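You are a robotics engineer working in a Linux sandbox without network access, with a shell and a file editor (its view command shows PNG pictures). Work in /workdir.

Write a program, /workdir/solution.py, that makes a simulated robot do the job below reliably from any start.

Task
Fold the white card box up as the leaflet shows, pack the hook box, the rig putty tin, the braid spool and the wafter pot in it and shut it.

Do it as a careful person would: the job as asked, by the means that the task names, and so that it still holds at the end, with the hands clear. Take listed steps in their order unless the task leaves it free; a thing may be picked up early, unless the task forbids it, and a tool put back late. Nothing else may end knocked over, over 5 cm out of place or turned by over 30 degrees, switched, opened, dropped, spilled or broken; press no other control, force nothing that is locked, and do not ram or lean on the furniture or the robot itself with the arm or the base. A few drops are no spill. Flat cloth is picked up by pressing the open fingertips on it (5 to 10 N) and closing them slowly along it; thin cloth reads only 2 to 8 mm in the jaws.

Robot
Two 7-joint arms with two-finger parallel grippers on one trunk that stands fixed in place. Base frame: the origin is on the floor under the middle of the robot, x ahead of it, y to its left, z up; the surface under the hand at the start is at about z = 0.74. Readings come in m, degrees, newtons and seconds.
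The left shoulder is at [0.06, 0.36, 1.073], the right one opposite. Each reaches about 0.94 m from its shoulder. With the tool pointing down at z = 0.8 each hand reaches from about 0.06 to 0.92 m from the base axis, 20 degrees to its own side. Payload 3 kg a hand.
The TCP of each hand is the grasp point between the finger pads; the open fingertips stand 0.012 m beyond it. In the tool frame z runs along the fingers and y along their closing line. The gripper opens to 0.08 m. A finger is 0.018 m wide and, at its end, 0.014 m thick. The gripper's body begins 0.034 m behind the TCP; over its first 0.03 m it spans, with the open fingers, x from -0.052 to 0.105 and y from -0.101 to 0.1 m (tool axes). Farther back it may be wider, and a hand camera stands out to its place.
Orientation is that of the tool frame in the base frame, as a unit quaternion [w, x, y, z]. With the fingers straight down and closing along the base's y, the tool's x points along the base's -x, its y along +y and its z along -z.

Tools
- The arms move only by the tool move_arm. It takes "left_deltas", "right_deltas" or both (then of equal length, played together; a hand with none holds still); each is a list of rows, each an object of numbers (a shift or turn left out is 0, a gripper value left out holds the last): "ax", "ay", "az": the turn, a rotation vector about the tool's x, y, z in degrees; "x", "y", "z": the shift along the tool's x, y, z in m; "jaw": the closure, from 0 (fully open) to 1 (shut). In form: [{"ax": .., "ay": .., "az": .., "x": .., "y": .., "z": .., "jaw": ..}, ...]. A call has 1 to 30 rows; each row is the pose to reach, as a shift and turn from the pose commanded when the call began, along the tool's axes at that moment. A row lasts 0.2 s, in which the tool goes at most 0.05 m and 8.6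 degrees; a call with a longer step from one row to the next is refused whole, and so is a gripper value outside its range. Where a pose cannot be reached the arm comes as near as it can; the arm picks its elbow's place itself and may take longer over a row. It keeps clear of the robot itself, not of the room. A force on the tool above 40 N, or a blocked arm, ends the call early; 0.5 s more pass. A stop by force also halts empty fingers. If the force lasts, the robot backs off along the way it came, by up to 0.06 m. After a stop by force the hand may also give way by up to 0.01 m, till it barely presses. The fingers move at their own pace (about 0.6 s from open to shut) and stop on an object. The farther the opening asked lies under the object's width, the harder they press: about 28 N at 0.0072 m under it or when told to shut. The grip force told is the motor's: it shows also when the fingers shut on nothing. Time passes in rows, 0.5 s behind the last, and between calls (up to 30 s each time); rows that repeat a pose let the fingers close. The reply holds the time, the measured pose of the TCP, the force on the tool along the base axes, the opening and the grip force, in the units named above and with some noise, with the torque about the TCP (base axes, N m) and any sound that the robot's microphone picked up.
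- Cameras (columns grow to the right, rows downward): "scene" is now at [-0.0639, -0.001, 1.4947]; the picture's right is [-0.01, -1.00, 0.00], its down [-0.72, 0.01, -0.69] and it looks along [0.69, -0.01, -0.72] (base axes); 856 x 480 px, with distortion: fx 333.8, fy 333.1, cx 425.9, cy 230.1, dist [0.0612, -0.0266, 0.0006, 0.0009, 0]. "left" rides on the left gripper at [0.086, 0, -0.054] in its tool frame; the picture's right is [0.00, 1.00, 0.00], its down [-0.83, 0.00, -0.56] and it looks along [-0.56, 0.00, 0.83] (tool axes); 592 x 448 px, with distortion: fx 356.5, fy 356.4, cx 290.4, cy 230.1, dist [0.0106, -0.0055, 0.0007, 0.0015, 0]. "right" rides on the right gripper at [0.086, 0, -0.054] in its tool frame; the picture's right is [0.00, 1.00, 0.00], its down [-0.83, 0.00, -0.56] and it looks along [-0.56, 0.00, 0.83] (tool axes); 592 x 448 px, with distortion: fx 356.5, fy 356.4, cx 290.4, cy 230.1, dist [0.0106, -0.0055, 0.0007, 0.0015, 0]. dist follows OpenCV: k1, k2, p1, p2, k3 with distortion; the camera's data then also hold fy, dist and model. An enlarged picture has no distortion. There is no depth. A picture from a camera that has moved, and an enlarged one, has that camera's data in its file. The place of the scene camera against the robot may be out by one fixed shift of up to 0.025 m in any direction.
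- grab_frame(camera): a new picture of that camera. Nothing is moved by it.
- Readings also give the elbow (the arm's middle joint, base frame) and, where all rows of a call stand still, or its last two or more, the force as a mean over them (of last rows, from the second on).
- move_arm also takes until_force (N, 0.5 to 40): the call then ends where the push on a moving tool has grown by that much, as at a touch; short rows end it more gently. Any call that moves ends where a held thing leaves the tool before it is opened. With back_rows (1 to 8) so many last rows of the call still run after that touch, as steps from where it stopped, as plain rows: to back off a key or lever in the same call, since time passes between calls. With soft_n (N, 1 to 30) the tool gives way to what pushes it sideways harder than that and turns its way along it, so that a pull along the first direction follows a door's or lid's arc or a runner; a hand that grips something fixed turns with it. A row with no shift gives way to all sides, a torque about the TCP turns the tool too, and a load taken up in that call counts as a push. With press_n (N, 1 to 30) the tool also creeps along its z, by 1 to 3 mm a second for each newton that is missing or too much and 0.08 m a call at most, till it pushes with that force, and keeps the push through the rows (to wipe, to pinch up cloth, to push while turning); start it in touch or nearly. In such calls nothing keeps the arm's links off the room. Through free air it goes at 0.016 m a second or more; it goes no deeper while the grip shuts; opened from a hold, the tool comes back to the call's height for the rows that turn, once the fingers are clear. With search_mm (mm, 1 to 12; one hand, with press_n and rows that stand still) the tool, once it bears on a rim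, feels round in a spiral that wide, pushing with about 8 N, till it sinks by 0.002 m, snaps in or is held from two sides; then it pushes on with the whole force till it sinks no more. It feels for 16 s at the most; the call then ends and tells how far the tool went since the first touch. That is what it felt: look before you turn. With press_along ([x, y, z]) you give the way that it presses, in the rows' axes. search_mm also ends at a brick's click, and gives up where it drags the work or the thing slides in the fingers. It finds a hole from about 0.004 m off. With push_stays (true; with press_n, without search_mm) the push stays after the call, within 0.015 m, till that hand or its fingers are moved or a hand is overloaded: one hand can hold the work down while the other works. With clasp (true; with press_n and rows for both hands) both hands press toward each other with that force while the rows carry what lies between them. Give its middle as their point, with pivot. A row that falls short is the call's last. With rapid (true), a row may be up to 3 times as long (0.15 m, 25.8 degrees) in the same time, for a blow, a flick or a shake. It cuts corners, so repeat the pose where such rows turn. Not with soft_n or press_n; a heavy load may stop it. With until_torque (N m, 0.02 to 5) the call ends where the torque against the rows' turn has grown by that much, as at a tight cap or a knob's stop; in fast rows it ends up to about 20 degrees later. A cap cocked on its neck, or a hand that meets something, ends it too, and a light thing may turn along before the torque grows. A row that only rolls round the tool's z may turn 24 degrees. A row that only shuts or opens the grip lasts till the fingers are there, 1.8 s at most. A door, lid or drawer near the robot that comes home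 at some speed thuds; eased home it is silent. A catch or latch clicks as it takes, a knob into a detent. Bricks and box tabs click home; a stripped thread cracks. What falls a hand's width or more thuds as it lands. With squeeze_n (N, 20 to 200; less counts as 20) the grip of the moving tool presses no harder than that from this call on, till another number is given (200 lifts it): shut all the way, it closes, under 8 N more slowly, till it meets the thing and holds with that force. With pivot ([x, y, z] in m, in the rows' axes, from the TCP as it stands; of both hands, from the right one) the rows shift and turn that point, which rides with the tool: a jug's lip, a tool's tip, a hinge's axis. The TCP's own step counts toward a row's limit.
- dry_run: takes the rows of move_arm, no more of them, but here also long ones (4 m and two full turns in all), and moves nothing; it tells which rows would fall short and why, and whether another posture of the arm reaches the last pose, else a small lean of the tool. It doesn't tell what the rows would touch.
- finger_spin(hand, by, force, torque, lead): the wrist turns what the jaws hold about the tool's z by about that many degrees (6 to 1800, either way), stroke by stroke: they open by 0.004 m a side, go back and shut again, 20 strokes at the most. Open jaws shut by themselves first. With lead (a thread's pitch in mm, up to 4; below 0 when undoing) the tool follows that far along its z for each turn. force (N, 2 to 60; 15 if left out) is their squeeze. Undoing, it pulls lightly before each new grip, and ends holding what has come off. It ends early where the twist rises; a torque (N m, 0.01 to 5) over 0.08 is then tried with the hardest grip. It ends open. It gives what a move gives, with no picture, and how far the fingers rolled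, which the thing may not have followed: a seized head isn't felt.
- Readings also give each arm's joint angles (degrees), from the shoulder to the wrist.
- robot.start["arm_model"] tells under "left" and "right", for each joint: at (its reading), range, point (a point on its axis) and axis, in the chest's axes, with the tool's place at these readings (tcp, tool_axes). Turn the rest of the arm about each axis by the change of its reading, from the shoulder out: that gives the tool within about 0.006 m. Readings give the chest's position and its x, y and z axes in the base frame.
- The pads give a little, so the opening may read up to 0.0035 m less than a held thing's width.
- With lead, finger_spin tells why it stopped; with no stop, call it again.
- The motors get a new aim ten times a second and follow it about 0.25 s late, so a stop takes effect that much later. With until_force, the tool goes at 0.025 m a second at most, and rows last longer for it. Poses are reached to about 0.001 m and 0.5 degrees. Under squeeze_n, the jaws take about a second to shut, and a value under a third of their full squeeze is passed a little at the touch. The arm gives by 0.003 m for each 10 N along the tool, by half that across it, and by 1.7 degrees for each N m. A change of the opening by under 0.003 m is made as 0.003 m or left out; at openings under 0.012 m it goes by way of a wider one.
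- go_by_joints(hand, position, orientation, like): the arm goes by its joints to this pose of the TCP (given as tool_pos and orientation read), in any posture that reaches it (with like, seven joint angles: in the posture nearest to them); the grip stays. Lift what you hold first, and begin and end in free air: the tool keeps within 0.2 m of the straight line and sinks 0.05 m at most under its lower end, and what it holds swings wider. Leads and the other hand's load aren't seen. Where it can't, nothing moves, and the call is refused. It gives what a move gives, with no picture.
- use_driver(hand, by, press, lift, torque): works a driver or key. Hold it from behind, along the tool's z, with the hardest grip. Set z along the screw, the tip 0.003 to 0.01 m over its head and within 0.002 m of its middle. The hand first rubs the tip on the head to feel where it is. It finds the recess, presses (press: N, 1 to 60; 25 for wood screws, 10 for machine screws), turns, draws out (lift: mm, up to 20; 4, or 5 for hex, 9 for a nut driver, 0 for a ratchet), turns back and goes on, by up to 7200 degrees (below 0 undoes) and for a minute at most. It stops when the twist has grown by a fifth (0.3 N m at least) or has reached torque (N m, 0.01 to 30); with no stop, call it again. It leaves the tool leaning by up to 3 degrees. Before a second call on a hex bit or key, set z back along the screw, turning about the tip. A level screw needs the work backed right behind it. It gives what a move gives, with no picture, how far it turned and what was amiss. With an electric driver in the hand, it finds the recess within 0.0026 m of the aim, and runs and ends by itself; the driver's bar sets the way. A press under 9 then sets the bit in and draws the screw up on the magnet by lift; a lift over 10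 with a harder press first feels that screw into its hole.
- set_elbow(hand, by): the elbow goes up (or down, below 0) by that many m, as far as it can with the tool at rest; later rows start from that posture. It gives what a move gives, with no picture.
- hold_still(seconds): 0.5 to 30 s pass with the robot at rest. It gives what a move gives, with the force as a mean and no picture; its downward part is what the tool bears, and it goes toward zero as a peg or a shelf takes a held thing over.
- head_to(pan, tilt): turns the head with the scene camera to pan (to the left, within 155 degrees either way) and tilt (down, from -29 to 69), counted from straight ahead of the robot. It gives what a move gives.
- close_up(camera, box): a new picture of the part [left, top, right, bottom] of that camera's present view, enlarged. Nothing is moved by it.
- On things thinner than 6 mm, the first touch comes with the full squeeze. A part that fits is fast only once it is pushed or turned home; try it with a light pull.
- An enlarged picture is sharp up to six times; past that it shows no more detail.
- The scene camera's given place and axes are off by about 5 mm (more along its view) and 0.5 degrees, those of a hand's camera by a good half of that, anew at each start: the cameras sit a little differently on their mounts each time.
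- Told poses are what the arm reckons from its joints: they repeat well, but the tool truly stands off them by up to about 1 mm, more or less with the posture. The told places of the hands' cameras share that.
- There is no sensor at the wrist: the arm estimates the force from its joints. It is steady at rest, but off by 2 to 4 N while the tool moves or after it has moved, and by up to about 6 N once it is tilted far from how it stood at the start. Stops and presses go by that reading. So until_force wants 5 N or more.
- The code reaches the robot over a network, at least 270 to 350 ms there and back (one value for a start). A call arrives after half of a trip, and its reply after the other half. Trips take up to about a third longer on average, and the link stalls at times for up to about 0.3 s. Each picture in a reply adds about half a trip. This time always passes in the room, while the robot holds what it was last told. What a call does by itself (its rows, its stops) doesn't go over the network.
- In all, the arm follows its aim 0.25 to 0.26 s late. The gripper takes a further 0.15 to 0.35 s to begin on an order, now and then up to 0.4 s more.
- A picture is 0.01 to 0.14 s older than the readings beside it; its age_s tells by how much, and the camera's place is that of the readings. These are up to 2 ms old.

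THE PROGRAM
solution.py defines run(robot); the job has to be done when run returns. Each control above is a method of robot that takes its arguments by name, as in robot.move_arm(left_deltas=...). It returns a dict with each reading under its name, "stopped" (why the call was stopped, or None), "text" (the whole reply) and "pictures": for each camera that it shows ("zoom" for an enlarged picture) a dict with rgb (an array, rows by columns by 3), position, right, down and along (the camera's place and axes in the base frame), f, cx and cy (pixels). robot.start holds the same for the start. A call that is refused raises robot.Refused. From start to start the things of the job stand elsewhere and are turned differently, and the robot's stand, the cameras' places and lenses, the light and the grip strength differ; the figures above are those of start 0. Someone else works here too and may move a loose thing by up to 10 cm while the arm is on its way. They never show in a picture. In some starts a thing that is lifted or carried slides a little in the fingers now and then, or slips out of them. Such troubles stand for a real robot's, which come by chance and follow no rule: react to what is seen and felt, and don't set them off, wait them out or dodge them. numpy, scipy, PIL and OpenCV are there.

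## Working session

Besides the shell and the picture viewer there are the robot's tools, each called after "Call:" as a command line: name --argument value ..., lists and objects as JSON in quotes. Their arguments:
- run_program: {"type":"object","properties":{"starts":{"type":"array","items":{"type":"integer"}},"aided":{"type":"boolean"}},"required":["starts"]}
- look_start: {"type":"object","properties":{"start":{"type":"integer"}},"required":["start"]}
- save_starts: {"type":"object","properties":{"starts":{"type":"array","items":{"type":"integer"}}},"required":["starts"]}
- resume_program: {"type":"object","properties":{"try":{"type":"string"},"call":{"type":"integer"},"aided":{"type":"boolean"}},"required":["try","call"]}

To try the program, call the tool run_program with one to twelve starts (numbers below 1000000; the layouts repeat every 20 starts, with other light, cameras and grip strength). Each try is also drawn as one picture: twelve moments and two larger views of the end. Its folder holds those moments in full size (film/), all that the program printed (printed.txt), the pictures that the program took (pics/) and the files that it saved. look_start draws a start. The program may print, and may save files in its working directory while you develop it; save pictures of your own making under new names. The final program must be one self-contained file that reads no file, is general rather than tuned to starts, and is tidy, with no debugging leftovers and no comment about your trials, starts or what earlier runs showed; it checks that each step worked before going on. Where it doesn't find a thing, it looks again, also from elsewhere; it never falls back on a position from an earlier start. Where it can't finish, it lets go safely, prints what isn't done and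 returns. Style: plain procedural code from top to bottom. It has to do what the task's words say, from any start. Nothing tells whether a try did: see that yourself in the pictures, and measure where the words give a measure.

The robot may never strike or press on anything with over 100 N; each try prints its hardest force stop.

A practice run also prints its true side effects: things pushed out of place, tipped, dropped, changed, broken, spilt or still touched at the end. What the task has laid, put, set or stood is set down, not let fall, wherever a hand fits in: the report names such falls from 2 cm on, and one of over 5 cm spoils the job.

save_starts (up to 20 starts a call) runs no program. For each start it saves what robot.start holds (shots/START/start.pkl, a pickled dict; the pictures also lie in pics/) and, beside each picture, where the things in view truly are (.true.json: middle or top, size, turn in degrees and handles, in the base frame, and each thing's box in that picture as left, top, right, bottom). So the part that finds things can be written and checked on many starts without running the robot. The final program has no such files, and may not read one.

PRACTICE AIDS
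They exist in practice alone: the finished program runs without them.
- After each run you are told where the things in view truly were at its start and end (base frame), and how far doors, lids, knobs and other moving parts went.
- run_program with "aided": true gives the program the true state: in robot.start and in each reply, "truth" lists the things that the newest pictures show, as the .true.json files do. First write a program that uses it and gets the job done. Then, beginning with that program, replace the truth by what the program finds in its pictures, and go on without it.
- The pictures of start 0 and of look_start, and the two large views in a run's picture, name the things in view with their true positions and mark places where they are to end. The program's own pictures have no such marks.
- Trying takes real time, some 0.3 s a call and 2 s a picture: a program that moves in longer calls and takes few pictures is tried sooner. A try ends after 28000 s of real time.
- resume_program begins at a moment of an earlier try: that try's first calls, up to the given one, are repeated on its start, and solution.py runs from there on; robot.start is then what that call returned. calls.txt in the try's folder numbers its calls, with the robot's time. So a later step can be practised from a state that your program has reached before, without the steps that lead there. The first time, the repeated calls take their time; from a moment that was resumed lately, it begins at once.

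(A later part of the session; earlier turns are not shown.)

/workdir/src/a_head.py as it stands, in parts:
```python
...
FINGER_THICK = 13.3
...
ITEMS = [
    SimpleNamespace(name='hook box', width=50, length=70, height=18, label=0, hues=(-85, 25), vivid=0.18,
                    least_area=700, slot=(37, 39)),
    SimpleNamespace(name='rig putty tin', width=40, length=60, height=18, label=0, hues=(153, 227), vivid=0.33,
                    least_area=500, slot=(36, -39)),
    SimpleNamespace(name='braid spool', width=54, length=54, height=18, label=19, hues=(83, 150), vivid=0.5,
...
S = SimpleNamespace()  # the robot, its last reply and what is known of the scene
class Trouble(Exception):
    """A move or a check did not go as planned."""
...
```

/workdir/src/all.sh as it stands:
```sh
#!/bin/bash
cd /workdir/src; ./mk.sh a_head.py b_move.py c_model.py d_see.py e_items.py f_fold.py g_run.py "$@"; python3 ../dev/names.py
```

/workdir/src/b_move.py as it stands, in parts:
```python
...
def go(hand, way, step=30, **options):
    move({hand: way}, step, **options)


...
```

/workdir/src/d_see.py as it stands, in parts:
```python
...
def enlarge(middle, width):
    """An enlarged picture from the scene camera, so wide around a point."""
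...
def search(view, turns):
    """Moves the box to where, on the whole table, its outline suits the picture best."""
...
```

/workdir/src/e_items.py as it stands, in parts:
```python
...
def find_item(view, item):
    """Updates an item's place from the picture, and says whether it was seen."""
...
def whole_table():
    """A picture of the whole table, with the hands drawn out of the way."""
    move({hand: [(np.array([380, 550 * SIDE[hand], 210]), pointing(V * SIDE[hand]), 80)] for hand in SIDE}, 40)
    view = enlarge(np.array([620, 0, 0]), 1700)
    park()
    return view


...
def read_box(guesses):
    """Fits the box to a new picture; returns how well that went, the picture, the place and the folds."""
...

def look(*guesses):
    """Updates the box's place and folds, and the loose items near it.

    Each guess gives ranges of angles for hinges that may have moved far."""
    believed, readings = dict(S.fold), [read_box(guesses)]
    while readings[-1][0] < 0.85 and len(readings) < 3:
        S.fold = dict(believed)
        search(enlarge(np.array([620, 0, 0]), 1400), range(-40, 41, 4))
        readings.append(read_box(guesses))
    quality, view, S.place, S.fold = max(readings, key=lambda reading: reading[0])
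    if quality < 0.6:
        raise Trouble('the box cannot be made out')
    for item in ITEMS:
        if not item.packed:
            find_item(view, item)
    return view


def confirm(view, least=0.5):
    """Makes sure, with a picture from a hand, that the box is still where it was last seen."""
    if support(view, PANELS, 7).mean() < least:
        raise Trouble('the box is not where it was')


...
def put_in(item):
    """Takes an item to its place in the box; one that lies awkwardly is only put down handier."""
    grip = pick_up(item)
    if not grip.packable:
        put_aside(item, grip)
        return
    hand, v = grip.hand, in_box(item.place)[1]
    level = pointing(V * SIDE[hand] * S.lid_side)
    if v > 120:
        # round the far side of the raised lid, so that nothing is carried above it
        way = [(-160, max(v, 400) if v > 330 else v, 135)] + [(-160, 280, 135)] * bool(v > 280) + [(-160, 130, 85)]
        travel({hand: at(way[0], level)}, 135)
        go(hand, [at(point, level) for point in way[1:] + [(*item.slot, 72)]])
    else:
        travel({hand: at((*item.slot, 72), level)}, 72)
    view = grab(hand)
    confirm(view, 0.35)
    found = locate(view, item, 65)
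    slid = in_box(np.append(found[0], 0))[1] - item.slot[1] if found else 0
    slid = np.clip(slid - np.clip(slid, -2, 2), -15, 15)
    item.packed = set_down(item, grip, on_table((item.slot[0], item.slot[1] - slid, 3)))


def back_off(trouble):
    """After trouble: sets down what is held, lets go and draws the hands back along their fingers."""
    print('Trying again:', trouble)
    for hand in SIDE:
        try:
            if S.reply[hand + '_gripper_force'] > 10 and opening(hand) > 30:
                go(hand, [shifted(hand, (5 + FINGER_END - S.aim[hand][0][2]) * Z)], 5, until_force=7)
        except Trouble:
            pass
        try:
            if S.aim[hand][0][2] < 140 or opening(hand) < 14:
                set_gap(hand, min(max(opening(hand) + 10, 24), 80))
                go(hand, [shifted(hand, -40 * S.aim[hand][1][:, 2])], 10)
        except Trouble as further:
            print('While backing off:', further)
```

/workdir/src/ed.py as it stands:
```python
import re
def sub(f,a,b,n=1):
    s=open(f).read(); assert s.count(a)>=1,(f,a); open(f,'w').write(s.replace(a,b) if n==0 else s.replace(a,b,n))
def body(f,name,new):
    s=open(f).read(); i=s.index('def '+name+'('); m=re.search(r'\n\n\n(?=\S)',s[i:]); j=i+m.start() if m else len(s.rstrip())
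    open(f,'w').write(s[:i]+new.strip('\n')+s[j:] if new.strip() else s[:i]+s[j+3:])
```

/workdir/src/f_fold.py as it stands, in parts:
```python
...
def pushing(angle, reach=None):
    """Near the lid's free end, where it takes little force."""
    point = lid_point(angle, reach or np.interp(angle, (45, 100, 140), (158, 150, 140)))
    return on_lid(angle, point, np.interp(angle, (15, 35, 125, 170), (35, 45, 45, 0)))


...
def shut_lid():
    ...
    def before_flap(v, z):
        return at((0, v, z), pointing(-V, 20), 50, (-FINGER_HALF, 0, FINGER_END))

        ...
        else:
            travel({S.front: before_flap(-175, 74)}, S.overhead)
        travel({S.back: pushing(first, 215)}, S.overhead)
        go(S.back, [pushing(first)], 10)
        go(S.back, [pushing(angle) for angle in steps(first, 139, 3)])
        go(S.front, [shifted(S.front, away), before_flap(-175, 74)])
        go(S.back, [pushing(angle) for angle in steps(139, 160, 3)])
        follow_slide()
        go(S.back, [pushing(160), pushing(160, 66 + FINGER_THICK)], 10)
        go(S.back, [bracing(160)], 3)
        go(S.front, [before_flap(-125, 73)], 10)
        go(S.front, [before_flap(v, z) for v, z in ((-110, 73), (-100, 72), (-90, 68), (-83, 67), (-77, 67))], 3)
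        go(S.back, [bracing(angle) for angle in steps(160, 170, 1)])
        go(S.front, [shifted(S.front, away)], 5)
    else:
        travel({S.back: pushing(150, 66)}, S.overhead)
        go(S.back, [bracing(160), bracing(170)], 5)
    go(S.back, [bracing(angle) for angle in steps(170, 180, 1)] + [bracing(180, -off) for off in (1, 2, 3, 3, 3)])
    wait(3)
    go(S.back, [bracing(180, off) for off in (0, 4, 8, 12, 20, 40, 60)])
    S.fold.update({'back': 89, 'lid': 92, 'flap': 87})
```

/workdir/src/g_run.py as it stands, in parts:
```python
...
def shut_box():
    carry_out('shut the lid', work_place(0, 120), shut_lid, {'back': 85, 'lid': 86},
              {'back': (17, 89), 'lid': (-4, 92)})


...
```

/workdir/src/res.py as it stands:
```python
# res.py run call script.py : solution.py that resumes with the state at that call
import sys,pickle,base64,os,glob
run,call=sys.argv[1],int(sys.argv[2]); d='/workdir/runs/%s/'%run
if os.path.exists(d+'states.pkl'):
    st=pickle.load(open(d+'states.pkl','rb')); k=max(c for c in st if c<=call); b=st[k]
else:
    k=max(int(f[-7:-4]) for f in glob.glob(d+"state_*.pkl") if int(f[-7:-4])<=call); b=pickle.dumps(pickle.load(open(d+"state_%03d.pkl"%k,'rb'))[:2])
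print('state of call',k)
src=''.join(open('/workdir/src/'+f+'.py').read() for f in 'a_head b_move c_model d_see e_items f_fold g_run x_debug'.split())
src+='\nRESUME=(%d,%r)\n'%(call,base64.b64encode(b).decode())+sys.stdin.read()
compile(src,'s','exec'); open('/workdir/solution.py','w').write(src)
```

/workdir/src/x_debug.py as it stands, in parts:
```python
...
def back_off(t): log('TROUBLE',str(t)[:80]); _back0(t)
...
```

Call:
resume_program --try "080_start106" --call 351 --aided true

```text
start 106: the program ran to its end; ended at 956 s after 26 calls; force stops 0; side effects: none; picture: runs/081_start106/film.png
truly, at the start (base frame, m): white card box middle [0.541, 0.063, 0.741], turned -156.0 degrees; hook box middle [0.447, -0.396, 0.749], turned 125.0 degrees; white card box inside top [0.542, 0.061, 0.743], turned -156.0 degrees; rig putty tin middle [0.685, -0.381, 0.749], turned -8.0 degrees; braid spool middle [0.733, 0.217, 0.749], turned 134.0 degrees; wafter pot middle [0.712, 0.464, 0.753], turned 116.0 degrees; white card box left front ear middle [0.606, 0.22, 0.741], turned to -0.0 degrees (shut 90.0, open 0.0); white card box front wall middle [0.493, 0.171, 0.741], turned to -0.0 degrees (shut 90.0, open 0.0); white card box wall top middle [0.481, 0.198, 0.741], turned to -0.0 degrees (shut 90.0, open 0.0); white card box left side middle [0.654, 0.113, 0.741], turned to 0.0 degrees (shut 90.0, open 0.0); white card box inner wall middle [0.469, 0.225, 0.741], turned to -0.0 degrees (shut 90.0, open 0.0); white card box right lid wing middle [0.534, -0.198, 0.741], turned to 0.0 degrees (shut 90.0, open 0.0); white card box right back ear middle [0.477, -0.095, 0.741], turned to 0.0 degrees (shut 90.0, open 0.0); white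 card box lid middle [0.636, -0.148, 0.741], turned to 0.0 degrees (shut 90.0, open 0.0); white card box right front ear middle [0.381, 0.12, 0.741], turned to -0.0 degrees (shut 90.0, open 0.0); white card box back wall middle [0.59, -0.045, 0.741], turned to -0.0 degrees (shut 90.0, open 0.0)
truly, at the end (base frame, m): white card box middle [0.487, 0.023, 0.741], turned -179.0 degrees; hook box middle [0.451, -0.022, 0.752], turned -178.0 degrees; rig putty tin middle [0.45, 0.059, 0.752], turned 1.0 degrees; braid spool middle [0.521, 0.061, 0.752], turned 121.0 degrees; wafter pot middle [0.523, -0.015, 0.756], turned 102.0 degrees; white card box wall top middle [0.486, 0.111, 0.795], turned to 81.7 degrees (shut 90.0, open 0.0); white card box front wall middle [0.486, 0.114, 0.768], turned to 89.5 degrees (shut 90.0, open 0.0); white card box inner wall middle [0.486, 0.107, 0.769], turned to 97.5 degrees (shut 90.0, open 0.0); white card box lid flap middle [0.486, 0.103, 0.767], turned to 85.9 degrees (shut 90.0, open 0.0); white card box back wall middle [0.488, -0.07, 0.768], turned to 87.7 degrees (shut 90.0, open 0.0); white card box left back ear middle [0.555, -0.065, 0.768], turned to 89.5 degrees (shut 90.0, open 0.0); white card box right back ear middle [0.42, -0.066, 0.768], turned to 89.7 degrees (shut 90.0, open 0.0); white card box lid middle [0.487, 0.016, 0.792], turned to 93.9 degrees (shut 90.0, open 0.0); white card box left side middle [0.583, 0.024, 0.768], turned to 89.8 degrees (shut 90.0, open 0.0); white card box left lid wing middle [0.578, 0.019, 0.771], turned to 93.0 degrees (shut 90.0, open 0.0); white card box right lid wing middle [0.397, 0.018, 0.771], turned to 95.0 degrees (shut 90.0, open 0.0)
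truly, parts that move: white card box left front ear turns from 90 (shut) to 0 (open) degrees: -0 at the start, -33.6 to 146.9 on the way, 89.6 at the end; white card box front wall turns from 90 (shut) to 0 (open) degrees: -0 at the start, -2.2 to 91.3 on the way, 89.5 at the end; white card box wall top turns from 90 (shut) to 0 (open) degrees: -0 at the start, -0.1 to 81.7 on the way, 81.7 at the end; white card box left side turns from 90 (shut) to 0 (open) degrees: 0 at the start, 0 to 148.2 on the way, 89.8 at the end; white card box inner wall turns from 90 (shut) to 0 (open) degrees: -0 at the start, -0 to 110.2 on the way, 97.5 at the end; white card box right lid wing turns from 90 (shut) to 0 (open) degrees: 0 at the start, 0 to 161.7 on the way, 95 at the end; white card box right back ear turns from 90 (shut) to 0 (open) degrees: 0 at the start, -50.5 to 145.7 on the way, 89.7 at the end; white card box lid turns from 90 (shut) to 0 (open) degrees: 0 at the start, 0 to 93.9 on the way, 93.9 at the end
```

```bash
cd /workdir; grep -v MOVED runs/081_start106/log.txt | cut -c1-200
```

```text
[354] confirm left 339 0.86 press_front_wall
[355]   press_front_wall<shut_lid F [  0. -84.  73.] F[ 1. -0.  2.] o40  fron=90 top=82 inne=98 back=30 flap=61 s+=89 be+=85 s-=90 fe-=90 be-=86
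[356]   press_front_wall<shut_lid F [ -0. -84.  63.] F[ 3. -0. 16.] o40  
[359]   shut_lid<shut_box F [ -1. -84.  63.] F[ 2. -0. 16.] o40 L [ -0. 331.  43.] F[ 1. -0.  0.] o80  lid=2 w+=96 w-=93
[361]   shut_lid<shut_box F [ -1. -84.  63.] F[ 4.  0. 16.] o40 L [  0.  33. 120.] F[0. 1. 0.] o80  back=90 lid=48 be+=90
[362]   shut_lid<shut_box F [   0. -183.   71.] F[ 0.  2. -0.] o50 box[0 -11 -0] lid=45 be-=90
[363]   shut_lid<shut_box L [-1. 13. 95.] F[-0.  0.  1.] o80 box[1 -14 1] lid=67
[364] slide 12.9 err [-0.4 -1.4 -0.2] lid 68 flap 60 fron=90 top=82 inne=98 back=90 lid=67 flap=61 be+=90 w+=96 be-=90 w-=93
[365]   shut_lid<shut_box L [ 0. 70. 74.] F[ 0. -3.  2.] o80 box[1 -11 0] back=86 lid=72
[366]   shut_lid<shut_box L [-0. 62. 55.] F[ 0. -1.  2.] o80 box[1 -11 0] back=90 lid=65
[367]   shut_lid<shut_box F [  -0. -133.   70.] F[ 0. -1.  1.] o50 L [-0. 62. 55.] F[ 0. -0.  2.] o80 box[1 -11 0] 
[368]   shut_lid<shut_box F [ -1. -88.  64.] F[  0. -11.   3.] o50 L [-1. 66. 57.] F[ 2. 11.  6.] o79 box[0 -11 0] back=85 lid=68 flap=94
[369]   shut_lid<shut_box F [ -0. -86.  64.] F[ 1. -3. -0.] o50 L [-0. 61. 47.] F[1. 2. 6.] o80 box[0 -11 0] back=88 lid=79 flap=121
[370]   shut_lid<shut_box F [   0. -115.   76.] F[1. 2. 0.] o50 L [-0. 60. 46.] F[ 0. -0.  2.] o80 box[0 -11 0] lid=80 flap=93
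[371]   shut_lid<shut_box L [-0. 59. 33.] F[-1. -2.  5.] o80 box[0 -11 0] lid=94 flap=86
[373]   shut_lid<shut_box L [ 0. 60. 95.] F[-0. -1. -1.] o80 box[0 -11 0] 
[377] LOOK t=955 [486.8  21.4 -89. ] err [-0.2 -1.6 -0. ] sup 0.95 back=88 lid=95 flap=87 be+=85(90!) w+=94 be-=86(90!) w-=96
[377] END cpu 2
```

```bash
cd /workdir/src; python3 - <<'E'
from ed import *
sub('f_fold.py',"""        go(S.back, [pushing(160), pushing(160, 66 + FINGER_THICK)], 10)
""","""        go(S.back, [pushing(160, 66 + FINGER_THICK)], 8)
""")
E
python3 res.py 080_start106 351 <<E
def main(): shut_box()
E
```

```text
state of call 351
```

Call:
resume_program --try "080_start106" --call 351 --aided true

```text
start 106: the program ran to its end; ended at 955 s after 26 calls; force stops 0; side effects: none; picture: runs/082_start106/film.png
truly, at the start (base frame, m): white card box middle [0.541, 0.063, 0.741], turned -156.0 degrees; hook box middle [0.447, -0.396, 0.749], turned 125.0 degrees; white card box inside top [0.542, 0.061, 0.743], turned -156.0 degrees; rig putty tin middle [0.685, -0.381, 0.749], turned -8.0 degrees; braid spool middle [0.733, 0.217, 0.749], turned 134.0 degrees; wafter pot middle [0.712, 0.464, 0.753], turned 116.0 degrees; white card box left front ear middle [0.606, 0.22, 0.741], turned to -0.0 degrees (shut 90.0, open 0.0); white card box front wall middle [0.493, 0.171, 0.741], turned to -0.0 degrees (shut 90.0, open 0.0); white card box wall top middle [0.481, 0.198, 0.741], turned to -0.0 degrees (shut 90.0, open 0.0); white card box left side middle [0.654, 0.113, 0.741], turned to 0.0 degrees (shut 90.0, open 0.0); white card box inner wall middle [0.469, 0.225, 0.741], turned to -0.0 degrees (shut 90.0, open 0.0); white card box right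 lid wing middle [0.534, -0.198, 0.741], turned to 0.0 degrees (shut 90.0, open 0.0); white card box right back ear middle [0.477, -0.095, 0.741], turned to 0.0 degrees (shut 90.0, open 0.0); white card box lid middle [0.636, -0.148, 0.741], turned to 0.0 degrees (shut 90.0, open 0.0); white card box right front ear middle [0.381, 0.12, 0.741], turned to -0.0 degrees (shut 90.0, open 0.0); white card box back wall middle [0.59, -0.045, 0.741], turned to -0.0 degrees (shut 90.0, open 0.0)
truly, at the end (base frame, m): white card box middle [0.49, 0.015, 0.741], turned -179.0 degrees; hook box middle [0.454, -0.03, 0.752], turned -178.0 degrees; rig putty tin middle [0.453, 0.051, 0.752], turned 1.0 degrees; braid spool middle [0.524, 0.053, 0.752], turned 121.0 degrees; wafter pot middle [0.526, -0.024, 0.756], turned 102.0 degrees; white card box wall top middle [0.489, 0.103, 0.795], turned to 81.7 degrees (shut 90.0, open 0.0); white card box front wall middle [0.489, 0.107, 0.768], turned to 89.5 degrees (shut 90.0, open 0.0); white card box inner wall middle [0.489, 0.099, 0.769], turned to 97.5 degrees (shut 90.0, open 0.0); white card box lid flap middle [0.489, 0.095, 0.766], turned to 85.4 degrees (shut 90.0, open 0.0); white card box back wall middle [0.49, -0.078, 0.768], turned to 87.8 degrees (shut 90.0, open 0.0); white card box left back ear middle [0.558, -0.073, 0.768], turned to 89.5 degrees (shut 90.0, open 0.0); white card box right back ear middle [0.423, -0.074, 0.768], turned to 89.7 degrees (shut 90.0, open 0.0); white card box lid middle [0.49, 0.008, 0.791], turned to 94.4 degrees (shut 90.0, open 0.0); white card box left side middle [0.586, 0.016, 0.768], turned to 89.8 degrees (shut 90.0, open 0.0); white card box left lid wing middle [0.581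, 0.011, 0.77], turned to 92.9 degrees (shut 90.0, open 0.0); white card box right side middle [0.393, 0.014, 0.768], turned to 89.7 degrees (shut 90.0, open 0.0)
truly, parts that move: white card box left front ear turns from 90 (shut) to 0 (open) degrees: -0 at the start, -0 to 89.6 on the way, 89.6 at the end; white card box front wall turns from 90 (shut) to 0 (open) degrees: -0 at the start, -0 to 89.7 on the way, 89.5 at the end; white card box wall top turns from 90 (shut) to 0 (open) degrees: -0 at the start, -0 to 81.7 on the way, 81.7 at the end; white card box left side turns from 90 (shut) to 0 (open) degrees: 0 at the start, 0 to 89.8 on the way, 89.8 at the end; white card box inner wall turns from 90 (shut) to 0 (open) degrees: -0 at the start, -0 to 97.5 on the way, 97.5 at the end; white card box right lid wing turns from 90 (shut) to 0 (open) degrees: 0 at the start, 0 to 95.6 on the way, 95.6 at the end; white card box right back ear turns from 90 (shut) to 0 (open) degrees: 0 at the start, 0 to 90 on the way, 89.7 at the end; white card box lid turns from 90 (shut) to 0 (open) degrees: 0 at the start, 0 to 94.4 on the way, 94.4 at the end
```

```bash
cd /workdir; grep -v "MOVED [hrb]\|MOVED wafter" runs/082_start106/log.txt | cut -c1-200 | tail -n +5
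```

```text
[361]   shut_lid<shut_box F [  0. -84.  63.] F[ 2.  0. 16.] o40 L [  0.  32. 120.] F[1. 2. 0.] o80  back=90 lid=48 w+=96
[362] MOVED white card box [-1. 11. -1.] in move_arm ['shut_lid', 'shut_box', 'main']
[362]   shut_lid<shut_box F [  -0. -183.   71.] F[ 1.  1. -0.] o50 box[0 -12 -0] lid=45
[363]   shut_lid<shut_box L [-0. 13. 95.] F[-0.  1.  1.] o80 box[0 -15 -0] lid=67 be+=90 be-=90
[364] slide 13.7 err [ 0.  -1.5  0.6] lid 68 flap 60 fron=90 top=82 inne=98 back=90 lid=67 flap=61 be+=90 w+=96 be-=90 w-=93
[365]   shut_lid<shut_box L [ 0. 70. 74.] F[ 0. -2.  3.] o80  back=88 lid=72
[366]   shut_lid<shut_box L [-0. 62. 55.] F[ 0. -0.  1.] o80  back=90 lid=69
[367]   shut_lid<shut_box F [  -0. -133.   70.] F[ 1. -0.  0.] o50 L [ 0. 62. 54.] F[ 0. -1.  2.] o80  
[368]   shut_lid<shut_box F [ -0. -86.  63.] F[ 0. -3. -3.] o50 L [-0. 63. 57.] F[3. 4. 8.] o80  lid=66 flap=96
[369]   shut_lid<shut_box F [ -0. -86.  64.] F[ 2. -3.  0.] o50 L [-1. 61. 46.] F[1. 2. 3.] o80  back=88 lid=82 flap=107
[370]   shut_lid<shut_box F [  -0. -115.   76.] F[1. 2. 0.] o50 L [-0. 60. 46.] F[1. 1. 1.] o80  flap=92
[371]   shut_lid<shut_box L [-0. 59. 32.] F[-1. -1.  3.] o80  lid=94 flap=85
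[373]   shut_lid<shut_box L [ 0. 59. 95.] F[-0. -0. -1.] o80  
[377] LOOK t=955 [489.7  13.5 -89.1] err [-0.3 -1.5 -0.1] sup 0.95 back=88 lid=95 flap=87 be+=85(90!) w+=94 be-=86(90!) w-=96
[377] END cpu 2
```

```bash
cd /workdir/src; python3 - <<'E'
from ed import *
sub('f_fold.py',"""        go(S.front, [before_flap(v, z) for v, z in ((-110, 73), (-100, 72), (-90, 68), (-83, 67), (-77, 67))], 3)
""","""        go(S.front, [before_flap(v, z) for v, z in ((-110, 73), (-100, 72), (-90, 68), (-83, 67), (-77, 67))], 3,
           until_force=20)
""")
body('e_items.py','look','''def look(*guesses):
    """Updates the box's place and folds, and the loose items near it.

    Each guess gives ranges of angles for hinges that may have moved far."""
    believed = dict(S.fold)
    halfway = {hinge: np.mean(span) for ranges in guesses for hinge, span in ranges.items()}
    readings = [read_box(guesses)]
    for folds in (believed, {**believed, **halfway, **S.locked}, None):
        best = max(readings, key=lambda reading: reading[0])
        if best[0] > (0.85 if folds else 0.7):
            break
        S.place, S.fold = best[2], dict(folds or best[3])
        search(enlarge(np.array([620, 0, 0]), 1400) if folds else whole_table(), range(-40, 41, 4))
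        readings.append(read_box(guesses if folds else [{hinge: (-10, 125)} for hinge in S.peak]))
    quality, view, S.place, S.fold = max(readings, key=lambda reading: reading[0])
    if quality < 0.6:
        raise Trouble('the box cannot be made out')
    for item in ITEMS:
        if not item.packed:
            find_item(view, item)
    return view
''')
sub('g_run.py',"""              {'back': (17, 89), 'lid': (-4, 92)})""","""              {'back': (17, 89), 'lid': (-4, 92)}, {'flap': (36, 100)})""")
sub('e_items.py',"confirm(view, 0.35)","confirm(view, 0.3)")
E
sed -n 366,384p ../runs/080_start106/calls.txt | cut -c1-60
```

```text
366 932.2 s move_arm
367 935.2 s move_arm
368 937.5 s move_arm
369 940.1 s move_arm
370 942.3 s move_arm
371 943.9 s move_arm
372 945.7 s move_arm
373 947.4 s move_arm
374 951.8 s move_arm
375 952.8 s go_by_joints
376 953.9 s go_by_joints
377 954.2 s close_up
378 956.7 s close_up
379 957.4 s close_up
380 960.0 s close_up
381 960.7 s close_up
382 964.4 s move_arm
383 965.4 s go_by_joints
384 966.5 s go_by_joints
```

```bash
cd /workdir/src; python3 - <<'E'
from ed import *
body('e_items.py','look','''def look(*guesses):
    """Updates the box's place and folds, and the loose items near it.

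    Each guess gives ranges of angles for hinges that may have moved far."""
    believed = dict(S.fold)
    halfway = {hinge: np.mean(span) for ranges in guesses for hinge, span in ranges.items()}
    readings = [read_box(guesses)]
    for folds in (believed, {**believed, **halfway, **S.locked}):
        quality = max(reading[0] for reading in readings)
        if quality < 0.85:
            S.fold = folds
            search(whole_table() if quality < 0.6 else enlarge(np.array([620, 0, 0]), 1400), range(-40, 41, 4))
            readings.append(read_box(guesses))
    quality, view, S.place, S.fold = max(readings, key=lambda reading: reading[0])
    if quality < 0.6:
        raise Trouble('the box cannot be made out')
    for item in ITEMS:
        if not item.packed:
            find_item(view, item)
    return view
''')
sub('e_items.py',"""            S.fold = folds
""","""            S.fold = dict(folds)
""")
E
python3 res.py 080_start106 376 <<E
def main():
    look({'back': (17, 89), 'lid': (-4, 92)}, {'flap': (36, 100)})
    shut_box()
E
```

```text
state of call 374
```

Call:
resume_program --try "080_start106" --call 376 --aided true

```text
start 106: the program ran to its end; ended at 1022 s after 30 calls; force stops 1, the hardest at 42 N; side effects: none; picture: runs/083_start106/film.png
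truly, at the start (base frame, m): white card box middle [0.541, 0.063, 0.741], turned -156.0 degrees; hook box middle [0.447, -0.396, 0.749], turned 125.0 degrees; white card box inside top [0.542, 0.061, 0.743], turned -156.0 degrees; rig putty tin middle [0.685, -0.381, 0.749], turned -8.0 degrees; braid spool middle [0.733, 0.217, 0.749], turned 134.0 degrees; wafter pot middle [0.712, 0.464, 0.753], turned 116.0 degrees; white card box left front ear middle [0.606, 0.22, 0.741], turned to -0.0 degrees (shut 90.0, open 0.0); white card box front wall middle [0.493, 0.171, 0.741], turned to -0.0 degrees (shut 90.0, open 0.0); white card box wall top middle [0.481, 0.198, 0.741], turned to -0.0 degrees (shut 90.0, open 0.0); white card box left side middle [0.654, 0.113, 0.741], turned to 0.0 degrees (shut 90.0, open 0.0); white card box inner wall middle [0.469, 0.225, 0.741], turned to -0.0 degrees (shut 90.0, open 0.0); white card box right lid wing middle [0.534, -0.198, 0.741], turned to 0.0 degrees (shut 90.0, open 0.0); white card box right back ear middle [0.477, -0.095, 0.741], turned to 0.0 degrees (shut 90.0, open 0.0); white card box lid middle [0.636, -0.148, 0.741], turned to 0.0 degrees (shut 90.0, open 0.0); white card box right front ear middle [0.381, 0.12, 0.741], turned to -0.0 degrees (shut 90.0, open 0.0); white card box back wall middle [0.59, -0.045, 0.741], turned to -0.0 degrees (shut 90.0, open 0.0)
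truly, at the end (base frame, m): white card box middle [0.488, 0.031, 0.741], turned -180.0 degrees; hook box middle [0.452, -0.007, 0.752], turned -179.0 degrees; rig putty tin middle [0.452, 0.067, 0.752], turned 1.0 degrees; braid spool middle [0.523, 0.07, 0.752], turned 121.0 degrees; wafter pot middle [0.524, -0.008, 0.756], turned 102.0 degrees; white card box wall top middle [0.488, 0.12, 0.795], turned to 81.9 degrees (shut 90.0, open 0.0); white card box front wall middle [0.488, 0.123, 0.768], turned to 89.5 degrees (shut 90.0, open 0.0); white card box inner wall middle [0.488, 0.116, 0.769], turned to 97.3 degrees (shut 90.0, open 0.0); white card box lid flap middle [0.488, 0.111, 0.766], turned to 85.4 degrees (shut 90.0, open 0.0); white card box back wall middle [0.489, -0.061, 0.768], turned to 87.8 degrees (shut 90.0, open 0.0); white card box left back ear middle [0.556, -0.057, 0.768], turned to 89.5 degrees (shut 90.0, open 0.0); white card box right back ear middle [0.422, -0.058, 0.767], turned to 89.5 degrees (shut 90.0, open 0.0); white card box lid middle [0.488, 0.024, 0.791], turned to 94.4 degrees (shut 90.0, open 0.0); white card box left side middle [0.585, 0.032, 0.768], turned to 90.8 degrees (shut 90.0, open 0.0); white card box left lid wing middle [0.58, 0.028, 0.77], turned to 92.1 degrees (shut 90.0, open 0.0); white card box right side middle [0.392, 0.031, 0.768], turned to 91.2 degrees (shut 90.0, open 0.0)
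truly, parts that move: white card box left front ear turns from 90 (shut) to 0 (open) degrees: -0 at the start, -0 to 89.6 on the way, 89.6 at the end; white card box front wall turns from 90 (shut) to 0 (open) degrees: -0 at the start, -0 to 89.7 on the way, 89.5 at the end; white card box wall top turns from 90 (shut) to 0 (open) degrees: -0 at the start, -0 to 81.9 on the way, 81.9 at the end; white card box left side turns from 90 (shut) to 0 (open) degrees: 0 at the start, 0 to 90.8 on the way, 90.8 at the end; white card box inner wall turns from 90 (shut) to 0 (open) degrees: -0 at the start, -0 to 97.5 on the way, 97.3 at the end; white card box right lid wing turns from 90 (shut) to 0 (open) degrees: 0 at the start, 0 to 95.6 on the way, 95.2 at the end; white card box right back ear turns from 90 (shut) to 0 (open) degrees: 0 at the start, 0 to 90 on the way, 89.5 at the end; white card box lid turns from 90 (shut) to 0 (open) degrees: 0 at the start, 0 to 94.4 on the way, 94.4 at the end
```

```bash
cd /workdir; grep -v "MOVED [hrb]\|MOVED wafter" runs/083_start106/log.txt | cut -c1-200; cat runs/083_start106/printed.txt
```

```text
[382] LOOK t=954 [488.   22.7 -89.3] err [ 0.  -1.3  0.7] sup 0.92 back=48 lid=37 flap=50 be+=86 w+=93 be-=87 w-=94
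[384] confirm left 226 0.71 press_front_wall
[385]   press_front_wall<shut_lid F [  0. -84.  73.] F[2. 1. 1.] o40  fron=90 top=82 inne=98 back=47 s+=89 fe+=90 be+=86 s-=90 fe-=90 be-=87
[386]   press_front_wall<shut_lid F [ -0. -84.  63.] F[ 4. -0. 16.] o40  
[389]   shut_lid<shut_box F [ -0. -84.  63.] F[ 4.  0. 17.] o40 L [  1. 218. 152.] F[1. 0. 1.] o80  lid=38 flap=50 w+=95
[390]   shut_lid<shut_box F [ -0. -84.  63.] F[ 3.  0. 15.] o40 L [ -0.  31. 125.] F[ 1. -0. 11.] o80  back=81 lid=58 w-=93
[391] MOVED white card box [0. 8. 0.] in move_arm ['shut_lid', 'shut_box', 'main']
[391]   shut_lid<shut_box F [   0. -183.   71.] F[0. 1. 0.] o50 box[-0 -9 0] 
[392]   shut_lid<shut_box L [ 0. 13. 95.] F[-1.  1.  2.] o80 box[-0 -9 0] back=89 lid=70 be+=90 be-=90
[393] slide 6.9 err [ 1.6 -2.5 -0.5] lid 70 flap 49 fron=90 top=82 inne=97 back=89 lid=70 flap=50 be+=90 w+=95 be-=90 w-=92
[394]   shut_lid<shut_box L [-0. 70. 74.] F[ 1. -3.  2.] o80 box[2 -3 0] back=86 lid=75
[395]   shut_lid<shut_box L [ 0. 61. 55.] F[ 0. -1.  2.] o80 box[2 -3 0] back=90 lid=69
[396]   shut_lid<shut_box F [  -0. -133.   70.] F[ 3. -1.  0.] o50 L [ 0. 61. 54.] F[ 1. -1.  2.] o80 box[2 -3 0] 
[397]   shut_lid<shut_box F [ -0. -86.  63.] F[ 0. -4. -4.] o50 L [ 0. 63. 58.] F[ 4.  3. 11.] o80 box[2 -3 0] lid=65 flap=93
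[398]   shut_lid<shut_box F [ -0. -86.  64.] F[ 1. -3. -1.] o50 L [-0. 61. 46.] F[-0.  2.  3.] o80 box[2 -3 -1] back=87 lid=82 flap=105
[399]   shut_lid<shut_box F [   0. -115.   76.] F[-0.  2.  1.] o50 L [-0. 60. 46.] F[0. 1. 3.] o80 box[2 -3 -1] flap=92
[400]   shut_lid<shut_box L [-0. 59. 33.] F[ 0. -1.  3.] o80  lid=94 flap=86
[402]   shut_lid<shut_box L [ 1. 60. 95.] F[ 0.  0. -2.] o80  
[406] LOOK t=1022 [489.5  30.1 -89.3] err [ 1.5 -0.9  0.7] sup 0.91 back=88 lid=95 flap=60(85!) be+=86 w+=93 be-=87 w-=94
[406] END cpu 8
```

```bash
cd /workdir/src; grep -c TEXT ../runs/083_start106/log.txt; python3 - <<'E'
from ed import *
sub('e_items.py','''def back_off(trouble):
    """After trouble: sets down what is held, lets go and draws the hands back along their fingers."""
    print('Trying again:', trouble)
''','''def back_off(trouble):
    """After trouble: sets down what is held, lets go and draws the hands back along their fingers."""
    print('Backing off:', trouble)
''')
E
./all.sh x_debug.py; wc -l ../solution.py
```

```text
0
undefined main run
unused ['__doc__']
1392 ../solution.py
```

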